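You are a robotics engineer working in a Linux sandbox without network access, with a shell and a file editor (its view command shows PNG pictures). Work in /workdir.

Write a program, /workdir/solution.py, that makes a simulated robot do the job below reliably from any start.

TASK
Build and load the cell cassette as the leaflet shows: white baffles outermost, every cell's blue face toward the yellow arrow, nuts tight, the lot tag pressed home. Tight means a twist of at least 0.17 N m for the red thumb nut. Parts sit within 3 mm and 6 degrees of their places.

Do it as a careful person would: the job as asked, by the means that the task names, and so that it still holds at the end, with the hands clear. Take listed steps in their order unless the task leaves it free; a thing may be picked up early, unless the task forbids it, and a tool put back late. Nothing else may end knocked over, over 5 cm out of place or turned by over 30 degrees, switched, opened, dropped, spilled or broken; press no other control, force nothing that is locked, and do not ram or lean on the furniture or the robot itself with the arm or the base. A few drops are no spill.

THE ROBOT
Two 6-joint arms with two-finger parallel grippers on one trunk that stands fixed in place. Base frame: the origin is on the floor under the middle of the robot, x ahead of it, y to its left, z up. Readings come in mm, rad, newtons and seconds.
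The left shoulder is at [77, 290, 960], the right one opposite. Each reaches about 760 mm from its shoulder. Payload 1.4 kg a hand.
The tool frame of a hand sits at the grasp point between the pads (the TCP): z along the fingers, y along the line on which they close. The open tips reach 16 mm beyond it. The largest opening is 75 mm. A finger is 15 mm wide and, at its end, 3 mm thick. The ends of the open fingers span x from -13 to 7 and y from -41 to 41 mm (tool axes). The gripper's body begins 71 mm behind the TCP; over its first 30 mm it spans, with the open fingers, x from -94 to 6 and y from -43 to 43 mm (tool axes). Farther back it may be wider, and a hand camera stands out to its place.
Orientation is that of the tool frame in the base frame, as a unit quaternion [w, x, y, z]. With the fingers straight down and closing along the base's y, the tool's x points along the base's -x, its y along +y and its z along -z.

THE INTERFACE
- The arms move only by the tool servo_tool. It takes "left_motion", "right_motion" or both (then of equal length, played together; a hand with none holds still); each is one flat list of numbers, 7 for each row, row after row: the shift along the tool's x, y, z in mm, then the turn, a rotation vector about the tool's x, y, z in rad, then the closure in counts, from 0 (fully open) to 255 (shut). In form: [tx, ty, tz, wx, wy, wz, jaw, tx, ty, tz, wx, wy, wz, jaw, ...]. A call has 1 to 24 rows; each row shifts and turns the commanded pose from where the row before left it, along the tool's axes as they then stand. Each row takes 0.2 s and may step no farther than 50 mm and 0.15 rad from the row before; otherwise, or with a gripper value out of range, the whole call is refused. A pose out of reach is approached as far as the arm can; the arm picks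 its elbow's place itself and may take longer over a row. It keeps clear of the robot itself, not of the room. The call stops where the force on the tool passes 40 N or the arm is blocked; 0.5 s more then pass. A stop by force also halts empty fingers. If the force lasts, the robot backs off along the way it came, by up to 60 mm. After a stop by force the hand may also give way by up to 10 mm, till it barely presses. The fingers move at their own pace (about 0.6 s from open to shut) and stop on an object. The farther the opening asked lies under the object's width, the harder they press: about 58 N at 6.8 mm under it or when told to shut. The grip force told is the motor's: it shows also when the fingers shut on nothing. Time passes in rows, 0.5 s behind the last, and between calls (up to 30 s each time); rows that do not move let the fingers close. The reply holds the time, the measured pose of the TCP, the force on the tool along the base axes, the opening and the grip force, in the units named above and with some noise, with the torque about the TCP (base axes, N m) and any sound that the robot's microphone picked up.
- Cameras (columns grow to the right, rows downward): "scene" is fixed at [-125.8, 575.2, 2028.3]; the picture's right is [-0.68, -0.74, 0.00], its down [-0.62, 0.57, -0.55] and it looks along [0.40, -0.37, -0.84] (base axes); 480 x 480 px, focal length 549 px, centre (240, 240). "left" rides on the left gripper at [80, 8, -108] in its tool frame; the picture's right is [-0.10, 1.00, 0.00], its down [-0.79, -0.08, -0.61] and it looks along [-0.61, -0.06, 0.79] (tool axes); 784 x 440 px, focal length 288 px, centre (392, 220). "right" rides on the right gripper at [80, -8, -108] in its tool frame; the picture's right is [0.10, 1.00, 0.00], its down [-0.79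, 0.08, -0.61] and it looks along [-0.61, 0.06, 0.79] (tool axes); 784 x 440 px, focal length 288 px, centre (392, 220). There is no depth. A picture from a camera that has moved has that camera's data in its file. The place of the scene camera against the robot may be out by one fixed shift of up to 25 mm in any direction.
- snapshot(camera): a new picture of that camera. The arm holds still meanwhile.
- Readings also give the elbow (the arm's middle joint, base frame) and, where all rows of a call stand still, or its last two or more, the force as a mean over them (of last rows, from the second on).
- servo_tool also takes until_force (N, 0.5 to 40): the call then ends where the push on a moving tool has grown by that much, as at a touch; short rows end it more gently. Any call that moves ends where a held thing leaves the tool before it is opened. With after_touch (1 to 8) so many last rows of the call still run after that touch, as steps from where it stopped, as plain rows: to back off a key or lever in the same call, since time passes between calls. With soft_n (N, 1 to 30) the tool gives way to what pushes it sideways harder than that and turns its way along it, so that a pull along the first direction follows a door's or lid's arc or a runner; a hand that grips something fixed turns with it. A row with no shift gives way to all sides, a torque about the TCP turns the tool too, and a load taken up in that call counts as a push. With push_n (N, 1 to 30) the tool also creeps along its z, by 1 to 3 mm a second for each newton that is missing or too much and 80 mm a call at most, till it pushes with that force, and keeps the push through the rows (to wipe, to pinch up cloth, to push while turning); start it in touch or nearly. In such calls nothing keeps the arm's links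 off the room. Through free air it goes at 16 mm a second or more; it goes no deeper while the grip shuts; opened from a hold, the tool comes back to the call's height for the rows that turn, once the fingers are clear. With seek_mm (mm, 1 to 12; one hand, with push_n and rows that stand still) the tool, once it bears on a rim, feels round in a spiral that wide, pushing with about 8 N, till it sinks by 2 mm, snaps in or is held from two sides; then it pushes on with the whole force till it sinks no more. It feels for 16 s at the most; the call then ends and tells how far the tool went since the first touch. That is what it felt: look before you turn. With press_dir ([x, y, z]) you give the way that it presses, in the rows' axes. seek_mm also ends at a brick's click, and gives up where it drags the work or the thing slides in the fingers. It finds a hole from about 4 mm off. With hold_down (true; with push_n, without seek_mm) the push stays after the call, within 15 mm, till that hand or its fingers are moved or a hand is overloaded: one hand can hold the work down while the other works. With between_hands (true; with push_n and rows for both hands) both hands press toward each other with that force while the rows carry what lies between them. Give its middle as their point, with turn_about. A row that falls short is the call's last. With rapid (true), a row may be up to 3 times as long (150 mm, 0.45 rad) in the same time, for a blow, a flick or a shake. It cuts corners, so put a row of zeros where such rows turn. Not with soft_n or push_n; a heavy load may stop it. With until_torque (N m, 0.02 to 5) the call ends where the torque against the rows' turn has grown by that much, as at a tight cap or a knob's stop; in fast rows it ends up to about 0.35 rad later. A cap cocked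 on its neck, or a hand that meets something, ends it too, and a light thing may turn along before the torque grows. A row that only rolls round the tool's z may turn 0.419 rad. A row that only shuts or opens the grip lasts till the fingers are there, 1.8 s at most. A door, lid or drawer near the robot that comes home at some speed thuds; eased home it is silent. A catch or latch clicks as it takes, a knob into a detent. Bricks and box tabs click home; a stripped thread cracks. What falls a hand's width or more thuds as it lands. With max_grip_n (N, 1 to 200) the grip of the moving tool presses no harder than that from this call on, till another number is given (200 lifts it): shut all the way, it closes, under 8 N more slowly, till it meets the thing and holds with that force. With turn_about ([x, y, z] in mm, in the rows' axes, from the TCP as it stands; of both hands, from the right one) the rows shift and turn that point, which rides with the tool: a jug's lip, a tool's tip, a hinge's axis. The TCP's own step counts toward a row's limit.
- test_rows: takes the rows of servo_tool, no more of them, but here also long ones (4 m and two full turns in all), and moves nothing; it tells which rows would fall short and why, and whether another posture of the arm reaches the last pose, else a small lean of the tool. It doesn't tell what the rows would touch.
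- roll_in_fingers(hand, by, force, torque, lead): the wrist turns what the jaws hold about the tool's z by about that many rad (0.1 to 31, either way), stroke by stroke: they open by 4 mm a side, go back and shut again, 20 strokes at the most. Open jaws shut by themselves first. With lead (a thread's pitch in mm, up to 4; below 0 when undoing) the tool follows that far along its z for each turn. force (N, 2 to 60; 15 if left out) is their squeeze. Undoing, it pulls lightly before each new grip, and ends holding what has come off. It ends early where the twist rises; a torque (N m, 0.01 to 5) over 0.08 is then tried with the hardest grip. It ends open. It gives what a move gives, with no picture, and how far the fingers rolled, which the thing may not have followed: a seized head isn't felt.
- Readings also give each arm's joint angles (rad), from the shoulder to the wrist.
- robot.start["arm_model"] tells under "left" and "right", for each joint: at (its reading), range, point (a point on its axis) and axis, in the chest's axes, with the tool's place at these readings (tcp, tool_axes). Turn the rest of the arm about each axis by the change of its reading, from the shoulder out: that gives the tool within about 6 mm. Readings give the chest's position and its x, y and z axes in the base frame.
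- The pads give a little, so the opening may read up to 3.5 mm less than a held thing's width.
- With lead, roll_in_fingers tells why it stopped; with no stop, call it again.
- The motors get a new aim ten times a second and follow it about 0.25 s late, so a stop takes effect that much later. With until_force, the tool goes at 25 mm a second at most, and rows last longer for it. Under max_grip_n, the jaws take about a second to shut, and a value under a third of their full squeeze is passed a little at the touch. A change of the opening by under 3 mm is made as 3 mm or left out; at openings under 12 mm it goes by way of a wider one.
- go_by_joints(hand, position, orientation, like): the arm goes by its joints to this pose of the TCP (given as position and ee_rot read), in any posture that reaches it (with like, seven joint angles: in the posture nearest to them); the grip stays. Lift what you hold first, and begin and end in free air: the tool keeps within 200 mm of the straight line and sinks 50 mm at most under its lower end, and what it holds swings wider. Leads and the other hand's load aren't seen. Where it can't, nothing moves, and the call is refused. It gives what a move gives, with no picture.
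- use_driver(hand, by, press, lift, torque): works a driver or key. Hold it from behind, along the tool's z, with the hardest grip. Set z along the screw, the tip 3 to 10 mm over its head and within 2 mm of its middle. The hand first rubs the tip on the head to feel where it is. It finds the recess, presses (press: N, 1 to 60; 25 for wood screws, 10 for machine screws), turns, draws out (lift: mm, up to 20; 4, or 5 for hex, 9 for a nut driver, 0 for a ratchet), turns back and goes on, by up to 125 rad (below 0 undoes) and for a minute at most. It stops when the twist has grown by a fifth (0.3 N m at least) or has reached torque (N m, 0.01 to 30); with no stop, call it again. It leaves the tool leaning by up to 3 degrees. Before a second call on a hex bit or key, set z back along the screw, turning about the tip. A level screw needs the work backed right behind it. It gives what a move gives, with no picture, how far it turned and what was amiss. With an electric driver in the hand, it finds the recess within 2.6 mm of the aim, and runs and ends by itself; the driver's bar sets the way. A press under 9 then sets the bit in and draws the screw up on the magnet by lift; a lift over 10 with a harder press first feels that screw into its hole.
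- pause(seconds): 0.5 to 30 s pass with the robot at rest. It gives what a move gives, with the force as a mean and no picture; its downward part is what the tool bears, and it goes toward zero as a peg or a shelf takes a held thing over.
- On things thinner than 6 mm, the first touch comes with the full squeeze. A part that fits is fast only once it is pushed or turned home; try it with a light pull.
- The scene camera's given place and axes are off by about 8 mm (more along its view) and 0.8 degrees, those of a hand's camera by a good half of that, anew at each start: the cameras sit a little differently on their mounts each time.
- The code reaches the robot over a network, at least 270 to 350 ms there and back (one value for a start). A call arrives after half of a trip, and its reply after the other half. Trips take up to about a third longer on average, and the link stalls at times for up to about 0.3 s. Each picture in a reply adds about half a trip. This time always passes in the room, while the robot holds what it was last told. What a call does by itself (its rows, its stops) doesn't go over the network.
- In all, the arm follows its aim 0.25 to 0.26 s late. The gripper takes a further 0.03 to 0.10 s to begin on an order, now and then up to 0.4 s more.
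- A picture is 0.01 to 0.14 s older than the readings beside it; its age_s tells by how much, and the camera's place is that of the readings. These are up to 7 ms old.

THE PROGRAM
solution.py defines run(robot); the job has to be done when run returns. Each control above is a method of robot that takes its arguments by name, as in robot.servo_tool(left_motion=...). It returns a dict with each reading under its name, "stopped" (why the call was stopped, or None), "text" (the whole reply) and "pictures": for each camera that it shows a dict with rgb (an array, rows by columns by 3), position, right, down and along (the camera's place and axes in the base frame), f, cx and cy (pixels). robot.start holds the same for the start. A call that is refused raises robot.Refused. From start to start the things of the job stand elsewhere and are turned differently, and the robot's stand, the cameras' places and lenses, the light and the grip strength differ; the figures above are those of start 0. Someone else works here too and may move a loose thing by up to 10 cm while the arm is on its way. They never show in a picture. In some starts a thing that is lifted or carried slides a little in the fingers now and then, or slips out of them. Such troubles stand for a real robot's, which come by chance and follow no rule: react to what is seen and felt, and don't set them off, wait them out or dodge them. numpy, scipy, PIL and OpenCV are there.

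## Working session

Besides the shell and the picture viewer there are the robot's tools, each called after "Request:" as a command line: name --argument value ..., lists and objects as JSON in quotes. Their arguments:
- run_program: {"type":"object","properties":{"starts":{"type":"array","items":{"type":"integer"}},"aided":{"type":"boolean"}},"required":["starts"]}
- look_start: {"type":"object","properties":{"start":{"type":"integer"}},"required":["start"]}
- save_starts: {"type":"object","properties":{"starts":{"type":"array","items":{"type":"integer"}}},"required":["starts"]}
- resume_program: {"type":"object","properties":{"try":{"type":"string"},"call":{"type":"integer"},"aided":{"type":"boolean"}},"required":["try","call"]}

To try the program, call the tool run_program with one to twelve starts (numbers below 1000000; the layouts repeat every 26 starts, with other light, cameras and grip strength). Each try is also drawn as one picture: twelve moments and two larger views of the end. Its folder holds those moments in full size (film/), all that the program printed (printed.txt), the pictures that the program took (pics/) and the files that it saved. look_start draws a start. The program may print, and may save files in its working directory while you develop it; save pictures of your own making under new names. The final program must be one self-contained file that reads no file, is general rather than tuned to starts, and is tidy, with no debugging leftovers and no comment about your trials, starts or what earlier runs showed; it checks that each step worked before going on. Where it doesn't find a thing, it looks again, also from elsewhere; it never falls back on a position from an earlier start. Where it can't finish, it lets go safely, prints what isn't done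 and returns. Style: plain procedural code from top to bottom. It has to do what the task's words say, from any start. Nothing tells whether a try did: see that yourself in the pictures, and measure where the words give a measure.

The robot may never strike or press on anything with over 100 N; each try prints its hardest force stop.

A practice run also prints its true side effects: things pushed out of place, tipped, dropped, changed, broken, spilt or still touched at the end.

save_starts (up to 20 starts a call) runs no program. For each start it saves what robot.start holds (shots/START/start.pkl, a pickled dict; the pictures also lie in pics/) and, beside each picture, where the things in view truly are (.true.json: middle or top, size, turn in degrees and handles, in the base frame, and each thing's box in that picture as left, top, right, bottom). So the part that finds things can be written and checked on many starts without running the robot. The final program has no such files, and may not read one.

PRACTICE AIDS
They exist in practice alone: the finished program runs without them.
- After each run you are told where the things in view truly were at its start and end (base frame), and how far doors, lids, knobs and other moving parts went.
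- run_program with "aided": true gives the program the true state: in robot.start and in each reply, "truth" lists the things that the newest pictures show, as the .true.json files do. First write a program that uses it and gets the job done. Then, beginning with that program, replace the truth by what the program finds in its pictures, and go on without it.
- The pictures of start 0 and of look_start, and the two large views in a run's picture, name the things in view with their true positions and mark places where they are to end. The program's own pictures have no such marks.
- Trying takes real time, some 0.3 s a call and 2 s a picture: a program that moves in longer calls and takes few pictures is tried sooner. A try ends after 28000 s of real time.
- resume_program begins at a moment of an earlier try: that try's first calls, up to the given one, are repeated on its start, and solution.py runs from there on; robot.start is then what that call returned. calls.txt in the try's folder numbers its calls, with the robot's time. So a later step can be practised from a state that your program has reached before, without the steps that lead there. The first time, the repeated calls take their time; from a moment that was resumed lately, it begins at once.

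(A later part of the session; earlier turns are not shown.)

```bash
cd /workdir && cat src/10_math.py src/20_shapes.py src/30_belief.py
```

```text
"""Builds and loads the cell cassette.

Every part has a small model made of convex solids. The hand cameras fit these models to the edges
and colours in their pictures, and one Kalman filter keeps the poses of the parts together with the
errors of the arms and of the camera mounts. Lengths are in mm, angles in rad unless they say
otherwise, and a pose is a 4 x 4 matrix.
"""
import contextlib
import itertools
import math

import cv2
import numpy as np
from scipy.optimize import linear_sum_assignment
from scipy.spatial import ConvexHull
from scipy.spatial.transform import Rotation

HANDS = ("left", "right")
SIDE = {"left": 1, "right": -1}
OTHER = {"left": "right", "right": "left"}
TABLE = 740.0
DEG = math.pi / 180
X, Y, Z = 0, 1, 2
rng = np.random.default_rng(0)


# ---------------------------------------------------------------- poses

def frame(rot, at):
    m = np.eye(4)
    m[:3, :3], m[:3, 3] = rot, at
    return m


def shift(x=0.0, y=0.0, z=0.0):
    m = np.eye(4)
    m[:3, 3] = x, y, z
    return m


def turn(axis, angle):
    i, j = (axis + 1) % 3, (axis + 2) % 3
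    m = np.eye(4)
    m[i, i] = m[j, j] = math.cos(angle)
    m[j, i] = math.sin(angle)
    m[i, j] = -m[j, i]
    return m


def on_table(x, y, yaw):
    return shift(x, y, TABLE) @ turn(Z, yaw)


def inverse(m):
    return frame(m[:3, :3].T, -m[:3, :3].T @ m[:3, 3])


def carry(m, points):
    return np.asarray(points, float) @ m[:3, :3].T + m[:3, 3]


def twist(v):
    """The pose that shifts by v[:3] and turns by the rotation vector v[3:]."""
    return frame(cv2.Rodrigues(np.array(v[3:], float))[0], v[:3])


def untwist(m):
    return np.r_[m[:3, 3], Rotation.from_matrix(m[:3, :3]).as_rotvec()]


def adjoint(m):
    """Carries a small twist from the frame m into the frame in which m is given."""
    a = np.zeros((6, 6))
    a[:3, :3] = a[3:, 3:] = m[:3, :3]
    a[:3, 3:] = np.cross(m[:3, 3], m[:3, :3].T).T
    return a


def heading(m):
    return math.atan2(m[1, 0], m[0, 0])


def wrap(angle):
    return (angle + math.pi) % (2 * math.pi) - math.pi


def norm(v, axis=-1):
    return np.linalg.norm(v, axis=axis)


def spread(mm, degrees):
    """Standard deviations of a twist, from one or three shifts and one or three turns."""
    return np.r_[np.broadcast_to(mm, 3), np.broadcast_to(degrees, 3) * DEG]


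DOWN = turn(Y, math.pi)


def tool_at(x, y, z, azimuth=0.0, lean=0.0):
    """A tool pose whose fingers lean from straight down toward the azimuth, away from the camera."""
    return shift(x, y, z) @ turn(Z, azimuth) @ turn(Y, -lean) @ DOWN


# ---------------------------------------------------------------- kinematics

UPPER_ARM, FOREARM, FOREARM_BEND = 264.0, math.hypot(245, 60), math.atan2(60, 245)
LOWEST = np.array([-2.0, -1.3, 0.42, -1.38, 0.2, -1.92])
HIGHEST = np.array([2.4, 1.9, 2.8, 1.40, 2.94, 1.92])


def forward(hand, q):
    """The pose of the TCP as the robot reckons it from the six joints."""
    s = SIDE[hand]
    return (shift(60, 300 * s, 960) @ turn(Z, -s * q[0]) @ shift(20) @ turn(Y, q[1]) @ shift(z=UPPER_ARM)
            @ turn(Y, q[2] - math.pi / 2) @ shift(245, 0, 60) @ turn(Y, q[3] - math.pi / 2) @ shift(z=-74)
            @ turn(X, s * (q[4] - math.pi / 2)) @ turn(Z, s * q[5]) @ DOWN @ shift(44, 0, 166.3))


def backward(hand, tool):
    """The joints for one or many poses of the TCP. Beyond reach the elbow comes out below its straight angle."""
    s = SIDE[hand]
    tx, tz = np.moveaxis(tool[..., :3, 0], -1, 0), np.moveaxis(tool[..., :3, 2], -1, 0)
    wx, wy, wz = np.moveaxis(tool[..., :3, :] @ (-44, 0, -166.3, 1) - (60, 300 * s, 960), -1, 0)
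    azimuth = np.arctan2(wy, wx)
    ca, sa = np.cos(azimuth), np.sin(azimuth)
    side = np.arcsin(np.clip(ca * tz[1] - sa * tz[0], -1, 1))
    pitch = np.arctan2(ca * tz[0] + sa * tz[1], -tz[2])
    cp, sp = np.cos(pitch), np.sin(pitch)
    out, up = np.hypot(wx, wy) - 74 * sp - 20, wz + 74 * cp
    cosine = (out ** 2 + up ** 2 - UPPER_ARM ** 2 - FOREARM ** 2) / (2 * UPPER_ARM * FOREARM)
    bend = np.arccos(np.clip(cosine, -1, 1))
    shoulder = np.arctan2(out, up) - np.arctan2(FOREARM * np.sin(bend), UPPER_ARM + FOREARM * np.cos(bend))
    elbow = bend + FOREARM_BEND - np.maximum(0, cosine - 1)
    level = np.array([-cp * ca, -cp * sa, -sp])
    roll = np.arctan2((tx * np.cross(tz, level, axis=0)).sum(0), (tx * level).sum(0))
    return np.stack([-s * azimuth, shoulder, elbow, math.pi - pitch - shoulder - elbow,
                     math.pi / 2 + s * side, -s * roll], -1)


def leeway(q):
    """How far the joints stay inside their working range."""
    return np.minimum(q - LOWEST, HIGHEST - q).min(-1)


# ---------------------------------------------------------------- models

COLOURS = ("dark", "white", "teal", "red", "yellow", "blue", "table", "grey")


def box(x0, x1, y0, y1, z0, z1):
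    return list(itertools.product((x0, x1), (y0, y1), (z0, z1)))


def slab(x, y, z0, z1):
    return box(-x, x, -y, y, z0, z1)


def tooth(x0, x1, y0, y1, z0, z1, cut0, cut1, rise):
    """A box whose top edges at both x ends are chamfered."""
    return box(x0, x1, y0, y1, z0, z1 - rise) + [(x, y, z1) for x in (x0 + cut0, x1 - cut1) for y in (y0, y1)]


def across(points):
    return [(y, x, z) for x, y, z in points]


def circle(x, y, z, radius, n=24):
    return [(x + radius * math.cos(a), y + radius * math.sin(a), z) for a in np.arange(n) * 2 * math.pi / n]


def rod(x, radius, z0, z1, n=24):
    return circle(x, 0, z0, radius, n) + circle(x, 0, z1, radius, n)


def teeth(y0, y1, z0, z1):
    """A row of teeth that leaves nine slots."""
    return [tooth(max(22 * k + 2.5, -100), min(22 * k + 19.5, 100), y0, y1, z0, z1,
                  3 * (k > -5), 3 * (k < 4), 4) for k in range(-5, 5)]


def inside(planes, points, margin=1e-6):
    return (points @ planes[:, :3].T + planes[:, 3] < margin).all(1)


def skin(points, gap):
    """Points all over the surface of a convex solid, about a gap apart."""
    hull = ConvexHull(np.array(points, float))
    found = []
    for a, b, c in hull.points[hull.simplices]:
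        n = math.ceil(max(norm(a - b), norm(b - c), norm(c - a)) / gap * 2)
        i, j = np.tril_indices(n + 1)
        found.append(a + np.outer(i / n, b - a) + np.outer(j / n, c - b))
    found = np.concatenate([hull.points] + found)
    return found[np.unique((found / gap).round(), axis=0, return_index=True)[1]]


def model(solids, marks=(), step=4.0, sharp=0.85):
    """Prepares a model from convex solids and drawn outlines, each given as (points, colour).

    A colour may be a dict by face normal. The edges are sampled; each sample has a probe inside
    both of its faces, where the picture should show that face's colour.
    """
    hulls = [ConvexHull(np.array(points, float)) for points, _ in solids]
    planes = [np.unique(hull.equations.round(7), axis=0) for hull in hulls]
    lines = []
    for hull, (_, colour) in zip(hulls, solids):
        for i, j in np.ndindex(hull.neighbors.shape):
            other = hull.neighbors[i, j]
            normals = hull.equations[[i, other], :3]
            if other > i and normals[0] @ normals[1] < 0.99999:
                a, b = hull.points[np.delete(hull.simplices[i], j)]
                inward = np.cross(normals, b - a) / norm(b - a)
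                inward *= -np.sign((inward * normals[::-1]).sum(1))[:, None]
                paint = [colour.get(tuple(n.round().astype(int))) if isinstance(colour, dict) else colour
                         for n in normals]
                inward *= np.minimum(((hull.points - a) @ inward.T).max(0) / 2, 7)[:, None]
                lines.append((a, b, normals, inward, paint, False))
    for points, colour in marks:
        points = np.array(points, float)
        for a, b in zip(points, np.roll(points, -1, 0)):
            inward = 2 * np.cross((0, 0, 1), b - a) / norm(b - a)
            lines.append((a, b, np.eye(3)[[2, 2]], np.array([inward, inward]), [colour, None], True))
    rows = []
    for a, b, normals, inward, paint, drawn in lines:
        n = max(1, round(norm(b - a) / step))
        paint = [COLOURS.index(c) if c else -1 for c in paint]
        rows += [(a + (b - a) * (k + 0.5) / n, (b - a) / n, normals, inward, paint, drawn) for k in range(n)]
    at, along, normals, inward, paint, drawn = (np.array(column) for column in zip(*rows))
    ring = [at + 0.2 * (math.cos(a) * normals[:, 0] + math.sin(a) * inward[:, 0] / norm(inward[:, :1]))
            for a in np.arange(24) * math.pi / 12 + 0.01]
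    buried = sum(np.any([inside(p, r) for p in planes], 0).astype(int) for r in ring)
    smooth = ~drawn & ((normals[:, 0] * normals[:, 1]).sum(1) > sharp)
    keep = drawn | (buried < 12) | (~smooth & (buried > 12) & (buried < 23))
    probes = at[:, None] + inward
    covered = np.any([inside(p, (probes + 0.2 * normals).reshape(-1, 3)) for p in planes], 0)
    paint[covered.reshape(-1, 2)] = -1
    boxes = np.array([(hull.min_bound, hull.max_bound) for hull in hulls])
    return {"at": at[keep], "along": along[keep], "normals": normals[keep], "probes": probes[keep],
            "paint": paint[keep], "smooth": smooth[keep], "planes": planes, "boxes": boxes,
            "low": boxes.min((0, 1)), "high": boxes.max((0, 1)), "solids": [hull.points for hull in hulls],
            "skin": np.concatenate([skin(hull.points, 2.5 * step) for hull in hulls])}


def base_model():
    solids = [(box(-156, 130, -84, 84, 0, 10), "dark"), (box(-156, -126, -84, 84, 10, 16), "dark")]
    for k in (-1, 1):
        solids += [(t, None) for t in teeth(35 * k, 45 * k, 10, 20)]
        solids.append((rod(STUD * k, 3, 10, STUD_TOP - 0.6, 16), None))
        for x in (-STUD, STUD):
            solids.append((tooth(x + 6.5, x + 11.5, 48 * k, 72 * k, 10, 16, 2.5, 0, 3), None))
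            solids.append((tooth(x - 11.5, x - 6.5, 48 * k, 72 * k, 10, 16, 0, 2.5, 3), None))
    label = [(-154, -5, 16.1), (-128, -5, 16.1), (-128, 45.4, 16.1), (-154, 45.4, 16.1)]
    return model(solids, [(label, "yellow"), (circle(*TAG_HOLE, 16.1, 4.4, 12), None)])


def finger_model(k):
    """A finger whose pad lies in the plane y = 0 and whose back is on the side k."""
    knuckle = [(9.2, 6.2 * k, -15.1), (9.2, 0, -15.1), (-20.9, 0, -7.4)]
    tip = [(8.2, 1.8 * k, 12.7), (8.2, 0, 12.7), (-3, 2 * k, 14.9), (-3, 0, 14.9), (-16.8, 0, -0.5), (-16.8, 3 * k, -0.5)]
    root = [(9.1, 22.1 * k, -52.8), (-50, 0, -52), (9.1, 22.1 * k, -61.7), (9.2, 0, -61.7), (-57, 0, -61.7),
            (-57, 22.1 * k, -61.7)]
    return model([(tip + knuckle, "dark"), (knuckle + root, "dark")], step=2, sharp=-2)


STUD, STUD_TOP, PITCH, TAG_HOLE = 114.0, 101.0, 22.0, (-141.3, -55.3)
UP, FRONT, BACK = (0, 0, 1), (-1, 0, 0), (1, 0, 0)
MODELS = {
    "base": base_model(),
    "rack": model([(slab(104, 70, 0, 8), "dark")] + [(t, None) for k in (-1, 1) for t in teeth(40.5 * k, 50.5 * k, 8, 29)]),
    "stand": model([(slab(45, 60, 0, 8), "dark")] + [(box(x + 6.5 * i, x + 12.5 * i, 28 * k, 52 * k, 8, 23.5), "dark")
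                                                     for x, i, k in itertools.product((-27, 27), (-1, 1), (-1, 1))]),
    "block": model([(slab(18, 18, 0, 16), "dark")], [(circle(0, 0, 16.1, 4.9, 12), None)], step=3),
    "end plate": model([(solid, {UP: "white"}) for solid in (
        slab(6, 84, 0, 44), across(tooth(-65, 65, -6, 6, 44, 66, 2, 2, 3)), across(tooth(76, 84, -6, 6, 44, 66, 2, 0, 3)),
        across(tooth(-84, -76, -6, 6, 44, 66, 0, 2, 3)))], [(circle(0, 0, 66.1, 3.5, 12), None)], step=3),
    "comb": model([(solid, "teal") for solid in [box(-124, 124, -8.9, 0.9, 0, 14)] + teeth(0.9, 9, 0, 14)], step=3),
    "cell": model([(slab(2, 64, 0, 64), {UP: "white", FRONT: "blue", BACK: "grey"})], step=3),
    "baffle": model([(slab(2, 64, 0, 64), {UP: "white", FRONT: "grey", BACK: "grey"})], step=3),
    "bar": model([(slab(128, 11, 0, 10), "dark")], [(circle(k * STUD, 0, 10.1, 3.8, 12), None) for k in (-1, 1)]),
    "nut": model([(rod(0, 12.5, 5, 14), "red"), (rod(0, 6, 0, 5, 16), None)], [(circle(0, 0, 14.1, 3.1, 12), None)], step=3),
    "tag": model([(rod(0, 8.3, 0, 13), "yellow"), (rod(0, 3.8, -9, 0, 16) + circle(0, 0, -11.5, 2.4, 16), "yellow")], step=2),
}


# ---------------------------------------------------------------- what is known, and how well

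parent, local, shape, place_in_state = {}, {}, {}, {}
arm_error = {hand: np.zeros(15) for hand in HANDS}
joints, seen_from, table_colour, listed_mount, listed_shift = {}, {}, {}, {}, {}
state = {"cov": np.zeros((0, 0))}
ARM_SPREAD = np.r_[np.full(6, 3.5 * DEG), np.full(3, 2 * DEG), spread(40, 0.5)]
ARM_MISFIT = spread(1.0, 0.2)


def joint_error(q, e):
    """By how much the links stand off the joint readings q, through offsets and sag."""
    upper, fore = np.sin(q[..., 1:2]) - 0.5, np.sin(q[..., 1:2] + q[..., 2:3] - FOREARM_BEND) - 0.9
    return e[:6] + upper * (0, e[6], 0, 0, 0, 0) + fore * (0, e[7], e[8], 0, 0, 0)


def trunk_error(e):
    return shift(60, 0, 960) @ twist(e[9:]) @ shift(-60, 0, -960)


def true_tool(hand, q, error=None):
    """Where the TCP truly is at these joint readings."""
    e = arm_error[hand] if error is None else error
    return trunk_error(e) @ forward(hand, q + joint_error(q, e))


def joints_for(hand, tool):
    """The joint readings at which the TCP is truly at this pose, or at each of many."""
    e = arm_error[hand]
    q = links = backward(hand, inverse(trunk_error(e)) @ tool @ inverse(local[hand]))
    for _ in range(3):
        q = links - joint_error(q, e)
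    q[..., 2] -= 5 * np.maximum(0, FOREARM_BEND + 0.08 - links[..., 2])
    return q


def set_joints(hand, q):
    joints[hand] = q
    local[hand + " arm"] = true_tool(hand, q)


def world(name):
    return local[name] if parent[name] is None else world(parent[name]) @ local[name]


def lineage(name):
    return [] if name is None else [name] + lineage(parent[name])


def family(name):
    """The things that are modelled and ride on this one, itself included."""
    return [n for n in shape if name in lineage(n)]


def put(name, holder, pose, sigma=0.0, about=None):
    """Sets a thing's pose in its holder's frame and forgets what was known of it."""
    if name not in place_in_state:
        size, n = (15 if name.endswith(" arm") else 6), len(state["cov"])
        place_in_state[name] = slice(n, n + size)
        state["cov"] = np.pad(state["cov"], (0, size))
    parent[name], local[name] = holder, pose
    state["cov"][place_in_state[name], :] = state["cov"][:, place_in_state[name]] = 0
    loosen(name, sigma, about)


def loosen(name, sigma, about=None):
    """Adds uncertainty to a thing, along its own axes or those of a frame given in the world."""
    part = place_in_state[name]
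    added = np.eye(part.stop - part.start) * np.square(sigma)
    if about is not None:
        a = adjoint(inverse(world(name)) @ about)
        added = a @ added @ a.T
    state["cov"][part, part] += added


def loosen_on_table(name, mm, degrees):
    loosen(name, spread((mm, mm, 0.1), (0.03, 0.03, degrees)), shift(*world(name)[:3, 3]))


def remember():
    return dict(local), dict(arm_error), state["cov"].copy()


def restore(memory):
    local.update(memory[0])
    arm_error.update(memory[1])
    state["cov"] = memory[2].copy()


def nudge(step):
    for name, part in place_in_state.items():
        if name.endswith(" arm"):
            hand = name.split()[0]
            arm_error[hand] = arm_error[hand] + step[part]
            set_joints(hand, joints[hand])
        elif step[part].any():
            local[name] = local[name] @ twist(step[part])


def arm_jacobian(hand):
    back = inverse(local[hand + " arm"])
    columns = []
    for e in np.eye(15) * 1e-5:
        d = back @ true_tool(hand, joints[hand], arm_error[hand] + e)
        columns.append(np.r_[d[:3, 3], d[2, 1], d[0, 2], d[1, 0]] / 1e-5)
    return np.array(columns).T


def arm_jacobians():
    return {hand + " arm": arm_jacobian(hand) for hand in HANDS}


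def sensitivity(name, eye, arms):
    """How each number of the state moves a thing against a camera, as a twist in the thing's frame."""
    a, back = np.zeros((6, len(state["cov"]))), inverse(world(name))
    for sign, leaf in ((1, name), (-1, eye)):
        for node in lineage(leaf):
            block = sign * adjoint(back @ world(node))
            a[:, place_in_state[node]] += block @ arms[node] if node in arms else block
    return a


def tie(name, eye, arms):
    """Lets a thing's place on the table share the doubt about the camera that it was read from."""
    level, part = adjoint(inverse(world(name)) @ shift(*world(name)[:3, 3])), place_in_state[name]
    f = np.eye(len(state["cov"]))
    f[part] -= level @ np.diag([1, 1, 0, 0, 0, 1]) @ np.linalg.inv(level) @ sensitivity(name, eye, arms)
    state["cov"] = f @ state["cov"] @ f.T


def set_opening(hand, width):
    for k, name in ((1, " finger a"), (-1, " finger b")):
        local[hand + name] = shift(y=k * SIDE[hand] * width / 2)


def kind(name):
    return name.rstrip(" 0123456789")


def add(name, holder, pose, sigma=0.0, body=None):
    shape[name] = body or MODELS[kind(name)]
    put(name, holder, pose, sigma)


def hand_over(name, holder, sigma):
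    """Lets a thing ride on another holder, or on none, from where it is now."""
    put(name, holder, world(name) if holder is None else inverse(world(holder)) @ world(name), sigma)


def usual_joints(hand):
    return backward(hand, tool_at(400, 220 * SIDE[hand], 860))


def doubt_arm(hand, share):
    """An arm's errors may turn the tool by degrees, but they shift the TCP only a little."""
    put(hand + " arm", None, np.eye(4), share * ARM_SPREAD)
    set_joints(hand, usual_joints(hand))
    part = place_in_state[hand + " arm"]
    cov, slope = state["cov"][part, part], arm_jacobian(hand)[:3]
    cov -= cov @ slope.T @ np.linalg.solve(slope @ cov @ slope.T + (7 * share) ** 2 * np.eye(3), slope @ cov)


def recentre():
    """Shifts and turns all that is known so that both TCPs are about where the robot reads them."""
    believed = np.array([true_tool(hand, usual_joints(hand))[:3, 3] for hand in HANDS])
    dx, dy, _ = believed[0] - believed[1]
    move = shift(400) @ turn(Z, math.atan2(dx, dy)) @ shift(*-believed.mean(0)[:2])
    for hand in HANDS:
        e = arm_error[hand]
        arm_error[hand] = np.r_[e[:9], untwist(shift(-60, 0, -960) @ move @ trunk_error(e) @ shift(60, 0, 960))]
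        doubt_arm(hand, 0.4)
    for name in shape:
        if parent[name] is None:
            put(name, None, move @ local[name])
            loosen_on_table(name, 8, 2)


def add_hand(hand):
    s = SIDE[hand]
    doubt_arm(hand, 1.0)
    put(hand, hand + " arm", np.eye(4))
    put(hand + " eye", hand, listed_mount[hand], spread((5, 5, 7), 0.6))
    add(hand + " finger a", hand, np.eye(4), body=finger_model(s))
    add(hand + " finger b", hand, np.eye(4), body=finger_model(-s))
    add(hand + " carriage", hand + " finger a", np.eye(4), body=model([(box(-50, 10, -37 * s, 23 * s, -77, -62), None)]))
    add(hand + " body", hand, np.eye(4), body=model([(box(-94, 9, -43, 43, -240, -73), None),
                                                     (box(9, 85, 2 * s, 14 * s, -128, -114), None)], step=5))
    add(hand + " camera", hand + " eye", np.eye(4), body=model([(slab(14, 14, -26, -2), None)]))
```

```bash
cd /workdir && cat src/40_vision.py src/45_find.py
```

```text
# ---------------------------------------------------------------- pictures

def camera_pose(hand, picture):
    u, _, v = np.linalg.svd(np.array([picture["right"], picture["down"], picture["along"]]).T)
    return frame(u @ v, picture["position"] - listed_shift[hand])


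def distances(mask):
    return cv2.distanceTransform((~mask).astype(np.uint8), cv2.DIST_L2, 3).clip(0, 1000)


def learn_table_colour(view):
    """The bare table has the commonest of the bright colours in the work area."""
    spots = np.array(list(itertools.product(range(340, 640, 8), range(-480, 480, 8), [TABLE])))
    uv = project(view, carry(inverse(world(view["hand"] + " eye")), spots)).astype(int)
    uv = uv[in_picture(view, uv)]
    pixels = view["image"][uv[:, 1], uv[:, 0]]
    pixels = pixels[pixels[:, 1:].min(1) > 0.6 * np.percentile(pixels[:, 1:].min(1), 95)]
    table_colour[view["hand"]] = np.median(pixels[pixels[:, 2] >= pixels[:, 0]], 0)


def colour_masks(view):
    """Sorts the pixels by their colour against that of the table, in the order of COLOURS."""
    c = np.log((view["image"] + 8) / (table_colour[view["hand"]] + 8))
    light, warm, green = c.mean(2), c[..., 0] - c[..., 2], c[..., 1] - (c[..., 0] + c[..., 2]) / 2
    bare = (abs(warm) < 0.12) & (abs(green) < 0.07) & (light > -0.6)
    nearby = [cv2.blur(cv2.blur(layer.astype(np.float32), (81, 81)), (81, 81)) for layer in (light * bare, bare)]
    light = light - nearby[0] / (nearby[1] + 0.01)
    neutral = (warm > 0.1) & (warm < 0.75) & (abs(green) < 0.2)
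    return [(light < -0.75) | (neutral & (light < -0.08)), neutral & (light > -0.08), (green > 0.2) & (warm < 0.1),
            (warm > 0.65) & (green < -0.17), (warm > 0.9) & (green > 0.2),
            (light < -0.4) & (warm < 0.05) & (green < -0.05), bare, neutral]


def make_view(hand, picture, width):
    """Takes in a picture: the distance of each pixel to edges of eight directions and to each colour."""
    image = cv2.GaussianBlur(picture["rgb"].astype(np.float32), (0, 0), 0.7)
    view = {"hand": hand, "image": image, "width": width, "f": picture["f"], "anchored": False,
            "centre": np.array([picture["cx"], picture["cy"]]) - 0.5,
            "joints": backward(hand, camera_pose(hand, picture) @ inverse(listed_mount[hand]))}
    stand_at(view)
    if hand not in table_colour:
        learn_table_colour(view)
    view["floor"] = 0.35 * float(table_colour[hand].mean())
    scale = (1 / (cv2.blur(image.mean(2), (5, 5)) + view["floor"]))[..., None] / 4
    gx, gy = cv2.Sobel(image, cv2.CV_32F, 1, 0) * scale, cv2.Sobel(image, cv2.CV_32F, 0, 1) * scale
    view["faint"] = max(0.03, 3 * float(np.median(np.sqrt((gx ** 2 + gy ** 2).sum(2)))))
    edges = cv2.Canny((gx * 4000).astype(np.int16), (gy * 4000).astype(np.int16),
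                      2400 * view["faint"], 4000 * view["faint"], L2gradient=True) > 0
    angle = np.arctan2(2 * (gx * gy).sum(2), (gx ** 2 - gy ** 2).sum(2))[edges]
    maps = []
    for k in range(8):
        alike = edges.copy()
        alike[edges] = abs(wrap(angle - k * math.pi / 4)) < 0.75
        maps.append(distances(alike))
    view["maps"] = np.array(maps + [distances(mask) for mask in colour_masks(view)])
    return view


def stand_at(view):
    """Puts the arm where it took the picture. Its unmodelled error fades as the posture changes."""
    hand = view["hand"]
    kept = math.exp(-norm(view["joints"] - seen_from.get(hand, 9)) / 0.6)
    part = place_in_state[hand]
    state["cov"][part, :] *= kept
    state["cov"][:, part] *= kept
    local[hand] = twist(untwist(local[hand]) * kept)
    loosen(hand, ARM_MISFIT * math.sqrt(1.02 - kept ** 2))
    seen_from[hand] = view["joints"]
    set_joints(hand, view["joints"])
    set_opening(hand, view["width"])


def project(view, points):
    return points[..., :2] / np.maximum(points[..., 2:], 5) * view["f"] + view["centre"]


def tangents(points, along):
    t = along[..., :2] * points[..., 2:] - points[..., :2] * along[..., 2:]
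    return t / (norm(t)[..., None] + 1e-9)


def in_picture(view, uv, border=4):
    height, width = view["image"].shape[:2]
    return (uv[..., 0] > border) & (uv[..., 0] < width - border - 1) & (uv[..., 1] > border) \
        & (uv[..., 1] < height - border - 1)


def behind(body, points, eye, margin):
    """Which points a model hides from the eye, all in the model's frame."""
    hidden = np.zeros(len(points), bool)
    with np.errstate(divide="ignore", invalid="ignore"):
        ends = (np.array([body["low"] - 2, body["high"] + 2])[:, None] - points) / (eye - points)
        near = np.flatnonzero(np.maximum(ends.min(0).max(1), 0) < np.minimum(ends.max(0).min(1), 1))
        points = points[near]
        for planes in body["planes"] if len(near) else ():
            rate = planes[:, :3] @ (eye - points).T
            t = (margin - planes[:, 3:] - planes[:, :3] @ points.T) / rate
            hidden[near] |= np.where(rate < 0, t, 0).max(0).clip(0) < np.where(rate >= 0, t, 1).min(0).clip(None, 1)
    return hidden


def unhidden(name, points, eye, blockers):
    """The indices of those points of a thing that none of the blockers hides from the point eye."""
    k, pose = np.arange(len(points)), world(name)
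    for other in blockers:
        if len(k):
            back = inverse(world(other))
            k = k[~behind(shape[other], carry(back @ pose, points[k]), carry(back, eye), -0.05 if other == name else 0.7)]
    return k


def exposed(name, eye, blockers, view=None):
    """The edge samples of a thing that show from the point eye, and the colour probes beside them."""
    m, pose = shape[name], world(name)
    rays = carry(inverse(pose), eye) - m["at"]
    facing = (m["normals"] * rays[:, None]).sum(2) / norm(rays)[:, None]
    k = np.flatnonzero(np.where(m["smooth"], facing.prod(1) < 0, facing.max(1) > 0))
    if view:
        points = carry(inverse(world(view["hand"] + " eye")) @ pose, m["at"][k])
        k = k[(points[:, 2] > 15) & in_picture(view, project(view, points))]
    k = k[unhidden(name, m["at"][k], eye, blockers)]
    painted = (m["paint"][k] >= 0) & (facing[k] > 0.33)
    probes = m["probes"][k][painted]
    shown = unhidden(name, probes, eye, blockers)
    return {"at": m["at"][k], "along": m["along"][k], "probes": probes[shown], "paint": m["paint"][k][painted][shown]}


def visible(view, name):
    return exposed(name, world(view["hand"] + " eye")[:3, 3], shape, view)


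def closeness(view, sample, rots, ats, blur, ignored=None):
    """For many poses in the camera's frame: how near the samples fall to fitting edges and colours."""
    rots = rots.transpose(0, 2, 1).astype(np.float32)
    points = sample["at"].astype(np.float32) @ rots + ats[:, None].astype(np.float32)
    t = tangents(points, sample["along"].astype(np.float32) @ rots)
    direction = np.round(np.arctan2(t[..., 0], -t[..., 1]) * 8 / math.pi).astype(int) % 8
    probes = sample["probes"].astype(np.float32) @ rots + ats[:, None].astype(np.float32)
    scores = []
    for where, layer in ((points, direction), (probes, 8 + sample["paint"])):
        if where.shape[1]:
            uv = project(view, where).round().astype(int)
            usable = in_picture(view, uv, 0)
            u, v = uv[..., 0] * usable, uv[..., 1] * usable
            if ignored is not None:
                usable &= ~ignored[v, u]
            scores.append(np.where(usable, 1 / (1 + (view["maps"][layer, v, u] / blur) ** 2), 0.3).mean(1))
    return np.mean(scores, 0)


def thinned(sample, count):
    edge = rng.permutation(len(sample["at"]))[:count]
    probe = rng.permutation(len(sample["paint"]))[:count // 2]
    return {key: values[edge if key in ("at", "along") else probe] for key, values in sample.items()}


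def gathered(pose, samples):
    """The samples of several things in one frame."""
    parts = []
    for name, s in samples.items():
        m = inverse(pose) @ world(name)
        parts.append((carry(m, s["at"]), s["along"] @ m[:3, :3].T, carry(m, s["probes"]), s["paint"]))
    return dict(zip(("at", "along", "probes", "paint"), map(np.concatenate, zip(*parts))))


def search(view, sample, seen, cov):
    """The twist within the uncertainty cov that lays the samples best onto the picture."""
    values, vectors = np.linalg.eigh(cov)
    root = vectors * np.sqrt(values.clip(0))
    sample = thinned(sample, 240)
    start = project(view, carry(seen, sample["at"]))
    reach = math.sqrt(sum(np.median(norm(project(view, carry(seen @ twist(c), sample["at"])) - start)) ** 2
                          for c in root.T))
    count = int(min(1200, 100 + 50 * reach))
    best, size = np.zeros((1, 6)), 1.2
    while size * reach > 0.7:
        draws = np.r_[best, best[rng.integers(len(best), size=count)] + size * rng.normal(size=(count, 6))]
        steps = draws @ root.T
        score = closeness(view, sample, seen[:3, :3] @ Rotation.from_rotvec(steps[:, 3:]).as_matrix(),
                          carry(seen, steps[:, :3]), max(1.5, 0.3 * size * reach)) - 0.003 * (draws ** 2).sum(1)
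        best = draws[np.argsort(-score)[:count // 16]]
        size *= 0.65
    return root @ best[0]


def edge_offsets(view, uv, t, reach):
    """Looks across each projected edge for the nearest good step in the picture: offset and strength."""
    n = np.c_[-t[:, 1], t[:, 0]]
    s = np.arange(-2 * reach - 1.5, 2 * reach + 1.6, 0.5)
    strip = 0
    for aside in (-1.2, 0, 1.2):
        at = ((uv + aside * t)[:, None] + s[:, None] * n[:, None]).astype(np.float32)
        strip = strip + cv2.remap(view["image"], at, None, cv2.INTER_LINEAR, borderMode=cv2.BORDER_REPLICATE) / 3
    rise = norm(strip[:, 4:] - strip[:, :-4])
    strength = rise[:, 1:-1] / (strip[:, 3:-3].mean(2) + view["floor"]) / view["faint"]
    peak = (rise[:, 1:-1] > rise[:, :-2]) & (rise[:, 1:-1] >= rise[:, 2:]) & (strength > 0.8)
    merit = peak * np.sqrt(strength) * np.exp(-0.5 * (s[3:-3] / reach) ** 2)
    i, j = np.arange(len(uv)), merit.argmax(1)
    a, b, c = rise[i, j], rise[i, j + 1], rise[i, j + 2]
    return s[j + 3] + 0.25 * (a - c) / np.minimum(a - 2 * b + c, -1e-6), strength[i, j] * peak[i, j]


def evidence(view, sample, seen, reach):
    """What the edges say about a thing's pose: information matrix, pull, and how well they agree.

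    The edges of the worst of the three directions count for half of that, so that a shift along a
    long thing shows. Blur lets a thing look a little larger or smaller, so its size tells its
    distance only roughly.
    """
    points, along = carry(seen, sample["at"]), sample["along"] @ seen[:3, :3].T
    uv, t = project(view, points), tangents(points, along)
    length = norm(project(view, points + along) - uv)
    offset, strength = edge_offsets(view, uv, t, reach)
    n = np.c_[-t[:, 1], t[:, 0]]
    pull = np.c_[n, -(n * points[:, :2]).sum(1) / points[:, 2]] * view["f"] / points[:, 2:] @ seen[:3, :3]
    jac = np.c_[pull, np.cross(sample["at"], pull)]
    weight = np.minimum(length / 12, 1) * np.minimum(strength / 3, 1) / (1 + (offset / (0.6 * reach)) ** 2) ** 2 / 0.3
    met, axis = length * ((strength > 0) & (abs(offset) < 1.1)), abs(sample["along"]).argmax(1)
    agree = (met.sum() / length.sum() + ((np.bincount(axis, met) + 13) / (np.bincount(axis, length) + 15)).min()) / 2
    swell = (n * (uv - uv.mean(0))).sum(1) / (norm(uv - uv.mean(0)).mean() + 1)
    info, pull, shared = jac.T @ (jac * weight[:, None]), jac.T @ (weight * offset), jac.T @ (weight * swell)
    gain = shared / (weight @ swell ** 2 + 1 / 0.3 ** 2)
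    return info - np.outer(gain, shared), pull - gain * (weight * swell @ offset), agree, length.sum()


def fit(view, names):
    """Fits things that move together, the first leading, and updates the state.

    Returns for each: the share of its edges that are met, that of its colours, and its edges' length.
    """
    hand = view["hand"]
    eye = hand + " eye"
    result = {name: (0.0, 0.0, 0.0) for name in names}
    sample = gathered(world(names[0]), {name: visible(view, name) for name in names})
    if len(sample["at"]) < 8:
        return result
    cov = state["cov"]
    a = sensitivity(names[0], eye, arm_jacobians())
    doubt = a @ cov @ a.T + np.diag(spread(0.05, 0.01) ** 2)
    moved = cov @ a.T @ np.linalg.solve(doubt, search(view, sample, inverse(world(eye)) @ world(names[0]), doubt))
    nudge(moved)
    for i, reach in enumerate((3.0, 2.2, 1.6, 1.2, 1.2)):
        if i in (0, 3):
            samples = {name: s for name in names for s in [visible(view, name)] if len(s["at"]) > 3}
            arms = arm_jacobians()
            slopes = {name: sensitivity(name, eye, arms) for name in samples}
        info, pull = np.zeros_like(cov), np.zeros(len(cov))
        for name, s in samples.items():
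            seen = inverse(world(eye)) @ world(name)
            h, g, agree, length = evidence(view, s, seen, reach)
            info += slopes[name].T @ h @ slopes[name]
            pull += slopes[name].T @ g
            uv = project(view, carry(seen, s["probes"])).round().astype(int)
            k = in_picture(view, uv, 0)
            shaded = np.where(s["paint"][k] == COLOURS.index("white"), COLOURS.index("grey"), s["paint"][k])
            coloured = (view["maps"][8 + shaded, uv[k, 1], uv[k, 0]] < 1.2).mean() if k.sum() > 3 else agree
            result[name] = (agree, coloured, length)
        used = np.flatnonzero(info.any(0))
        info = info[np.ix_(used, used)]
        gain = cov[:, used] @ np.linalg.inv(np.eye(len(used)) + info @ cov[np.ix_(used, used)])
        step = gain @ (pull[used] + info @ moved[used]) - moved
        nudge(step)
        moved += step
    cov = cov - gain @ info @ cov[used]
    state["cov"] = (cov + cov.T) / 2
    return result


# ---------------------------------------------------------------- finding things on the table

LYING = {"tag": shift(z=8.3) @ turn(Y, math.pi / 2) @ shift(z=-6.5)}
PLATES = [f"cell {k}" for k in range(1, 8)] + ["baffle 1", "baffle 2"]
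CONTENTS = {"rack": {name: shift(PITCH * (k - 4), 0, 8) for k, name in enumerate(PLATES)},
            "stand": {"end plate 1": shift(-27, 0, 8), "end plate 2": shift(27, 0, 8)}}
THINGS = ["base", "rack", "stand", "comb 1", "comb 2", "bar", "nut 1", "nut 2", "tag", "block"]
IN_SLOT = spread((0.3, 1.5, 0.2), (0.1, 0.7, 0.3))
IN_GRIP = spread((1.0, 0.15, 1.0), (0.4, 1.0, 0.4))
leaflet = []


def rating(result):
    """The agreement of edges and colours over several things, and the length of their edges in pixels."""
    edges, colours, length = np.array(list(result.values())).T
    return (0.6 * edges + 0.4 * colours) @ length / (length.sum() + 1e-6), length.sum()


def unsettle(view, name, doubt):
    """Allows for a thing having moved in the ways that are open to it, and the camera until it is anchored."""
    if parent[name] is None:
        loosen_on_table(name, 3 * doubt, 1.5 * doubt)
        loosen(view["hand"], spread(2, 0.4) * min(doubt, 3) * (not view["anchored"]))
    elif parent[name] in HANDS:
        loosen(name, IN_GRIP * 2 * doubt, world(parent[name]))
    else:
        loosen(name, spread(1.2, 1.0) * doubt)


def confirm(view, name):
    """Fits a thing with what it holds, looking farther off while the fit is poor, and keeps a good result.

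    A farther fit must be clearly better. Returns whether the thing is there, or None if too little of it shows.
    """
    start, needed, best = remember(), 0.0, None
    for doubt in (0, 1, 4):
        unsettle(view, name, doubt)
        quality, length = rating(fit(view, with_contents(name)))
        note("  fit", name, doubt, quality, length) if length else 0
        if quality > 0.68 + 0.02 * doubt and length > 25 and length * (quality - 0.5) > needed:
            needed, best = length * (quality - 0.47) + 6, remember()
        restore(start)
        if length <= 25 and not doubt:
            return None
        if best and quality > 0.85:
            break
    restore(best or start)
    view["anchored"] |= bool(best) and parent[name] is None and length > 200
    return bool(best)


def taken_pixels(view, but):
    """The part of the picture that known things and the hands take up."""
    mask = np.zeros(view["image"].shape[:2], np.uint8)
    for name in set(shape) - set(but):
        for solid in shape[name]["solids"]:
            points = carry(inverse(world(view["hand"] + " eye")) @ world(name), solid)
            if points[:, 2].min() > 5:
                cv2.fillConvexPoly(mask, cv2.convexHull(project(view, points).round().astype(np.int32)), 1)
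    return cv2.dilate(mask, np.ones((3, 3))) > 0


def table_points(view, uv, height):
    """Where the rays through these pixels meet the level planes at these heights."""
    camera = world(view["hand"] + " eye")
    rays = np.c_[(uv - view["centre"]) / view["f"], np.ones(len(uv))] @ camera[:3, :3].T
    return camera[:3, 3] + rays * ((height - camera[2, 3]) / np.minimum(rays[:, 2], -1e-3))[:, None]


def likely_places(view, sample, taken):
    """The few places (x, y, yaw) on the table at which the samples best explain the free pixels."""
    back = inverse(world(view["hand"] + " eye"))
    places = []
    for colour in np.unique(sample["paint"]):
        pixels = np.argwhere((view["maps"][8 + colour] == 0) & ~taken)[:, ::-1]
        probes = sample["probes"][sample["paint"] == colour]
        probes = probes[rng.integers(len(probes), size=len(pixels))]
        at = table_points(view, pixels, TABLE + probes[:, 2])
        k = np.flatnonzero((at[:, 0] > 150) & (at[:, 0] < 800) & (abs(at[:, 1]) < 750))
        if len(k) > 5:
            k, yaw = rng.choice(k, 3000), rng.uniform(-math.pi, math.pi, 3000)
            off = (probes[k, 0] + 1j * probes[k, 1]) * np.exp(1j * yaw)
            places.append(np.c_[at[k, 0] - off.real, at[k, 1] - off.imag, yaw])
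    if not places:
        return []
    places, sample = np.concatenate(places), thinned(sample, 160)
    radius = norm(sample["at"][:, :2]).max()
    size = max(0.06 * radius, 2.5)
    for count in (40, 24, 12, 8, 5):
        rots = back[:3, :3] @ Rotation.from_rotvec(np.outer(places[:, 2], UP)).as_matrix()
        ats = carry(back, np.c_[places[:, :2], np.full(len(places), TABLE)])
        score, best = closeness(view, sample, rots, ats, max(1.5, 0.6 * size), taken), []
        while len(best) < count and score.max() > 0:
            best.append(places[score.argmax()])
            apart = norm(places[:, :2] - best[-1][:2]) + radius * abs(wrap(places[:, 2] - best[-1][2]))
            score[apart < 6 + 0.08 * radius] = 0
        places = np.repeat(best, 60, 0)
        places[np.arange(len(places)) % 60 > 0] += rng.normal(size=(59 * len(best), 3)) * (size, size, size / radius)
        size *= 0.65
    return best + [place + (0, 0, math.pi) for place in best[:2]]


def stands_free(view, name):
    """The share of bare table among the free pixels just round a thing."""
    outline = taken_pixels(view, set(shape) - set(family(name))).astype(np.uint8)
    ring = (cv2.dilate(outline, np.ones((9, 9))) > cv2.dilate(outline, np.ones((5, 5)))) & ~taken_pixels(view, ())
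    return (view["maps"][8 + COLOURS.index("table")][ring] < 1.2).mean() if ring.any() else 0.0


def find(view, name, within=np.inf):
    """Searches the picture for a thing on the table, with what it holds, this far from where it was."""
    known, memory, holder = name in shape, remember(), parent.get(name)
    if not known:
        add(name, None, np.eye(4))
        for part, pose in CONTENTS.get(name, {}).items():
            add(part, name, pose, IN_SLOT)
    names, before = with_contents(name), world(name)[:2, 3]
    rest = LYING.get(kind(name), np.eye(4))
    put(name, None, rest)
    sample = gathered(np.eye(4), {n: exposed(n, (0, 0, 1e6), names) for n in names})
    whole = norm(sample["along"]).sum()
    fresh, best, arms = remember(), (0.0, None), arm_jacobians()
    for x, y, yaw in likely_places(view, sample, taken_pixels(view, names)):
        if norm(before - (x, y)) > within:
            continue
        restore(fresh)
        put(name, None, on_table(x, y, yaw) @ rest)
        tie(name, view["hand"] + " eye", arms)
        loosen_on_table(name, 4, 250 / norm(sample["at"][:, :2]).max())
        quality, length = rating(fit(view, names))
        share = length / whole * norm(world(name)[:3, 3] - world(view["hand"] + " eye")[:3, 3]) / view["f"]
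        free = stands_free(view, name)
        note("find", name, x, y, yaw / DEG, quality, share, free)
        if quality > 0.8 and share > 0.45 and free > 0.65 and quality + 0.3 * free > best[0]:
            best = quality + 0.3 * free, remember()
    if best[1]:
        restore(best[1])
    elif known:
        parent[name] = holder
        restore(memory)
    else:
        restore(fresh)
        for n in names:
            del shape[n]
    return bool(best[1])


def with_contents(name):
    return [name] + [n for n in family(name) if n != name]


def take_in(view):
    """Sets the camera by the known things in its picture, the clearest first. Returns what was confirmed."""
    roots = [name for name in shape if parent[name] is None]
    eye = world(view["hand"] + " eye")[:3, 3]
    roots.sort(key=lambda name: -len(visible(view, name)["at"]) / norm(world(name)[:3, 3] - eye))
    return {name: confirm(view, name) for name in roots}


def mark_leaflet(view):
    """Notes where something white that is no part stands on the table, as the leaflet does."""
    white = (view["maps"][8 + COLOURS.index("white")] == 0) & ~taken_pixels(view, ())
    white = cv2.morphologyEx(white.astype(np.uint8), cv2.MORPH_OPEN, np.ones((5, 5))) > 0
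    feet = table_points(view, np.argwhere(white & (view["maps"][8 + COLOURS.index("table")] < 4))[:, ::-1], TABLE)
    leaflet.extend(feet[(feet[:, 0] > 560) & (feet[:, 0] < 860) & (abs(feet[:, 1]) < 450), :2])


def count_blue(view):
    """For both faces of the plate in each slot of the rack: how many spots look blue, and how many show."""
    tally, camera = np.zeros((9, 2, 2)), world(view["hand"] + " eye")
    eye = carry(inverse(world("rack")), camera[:3, 3])
    for slot, (face, k) in itertools.product(range(9), enumerate((-1, 1))):
        spots = np.array(list(itertools.product([PITCH * (slot - 4) + 4.5 * k], range(-54, 55, 9), range(30, 67, 4))))
        if (eye - spots[0])[0] * k > 0.2 * norm(eye - spots[0]):
            spots = spots[unhidden("rack", spots, camera[:3, 3], shape)]
            uv = project(view, carry(inverse(camera) @ world("rack"), spots)).round().astype(int)
            u, v = uv[in_picture(view, uv)].T
            tally[slot, face] = (view["maps"][8 + COLOURS.index("blue"), v, u] < 1.2).sum(), len(u)
    return tally


def sort_plates(tally):
    """The seven plates with a blue face are the cells. Returns whether the colours were clear."""
    blue = tally[..., 0] / (tally[..., 1] + 5)
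    order = np.argsort(-blue.max(1))
    note("blue", blue.T.ravel())
    for name, slot in zip(PLATES, order):
        put(name, "rack", shift(PITCH * (slot - 4), 0, 8) @ turn(Z, math.pi * blue[slot].argmax()), IN_SLOT)
    return blue[order[6]].max() > 2 * blue[order[7]].max() + 0.1
```

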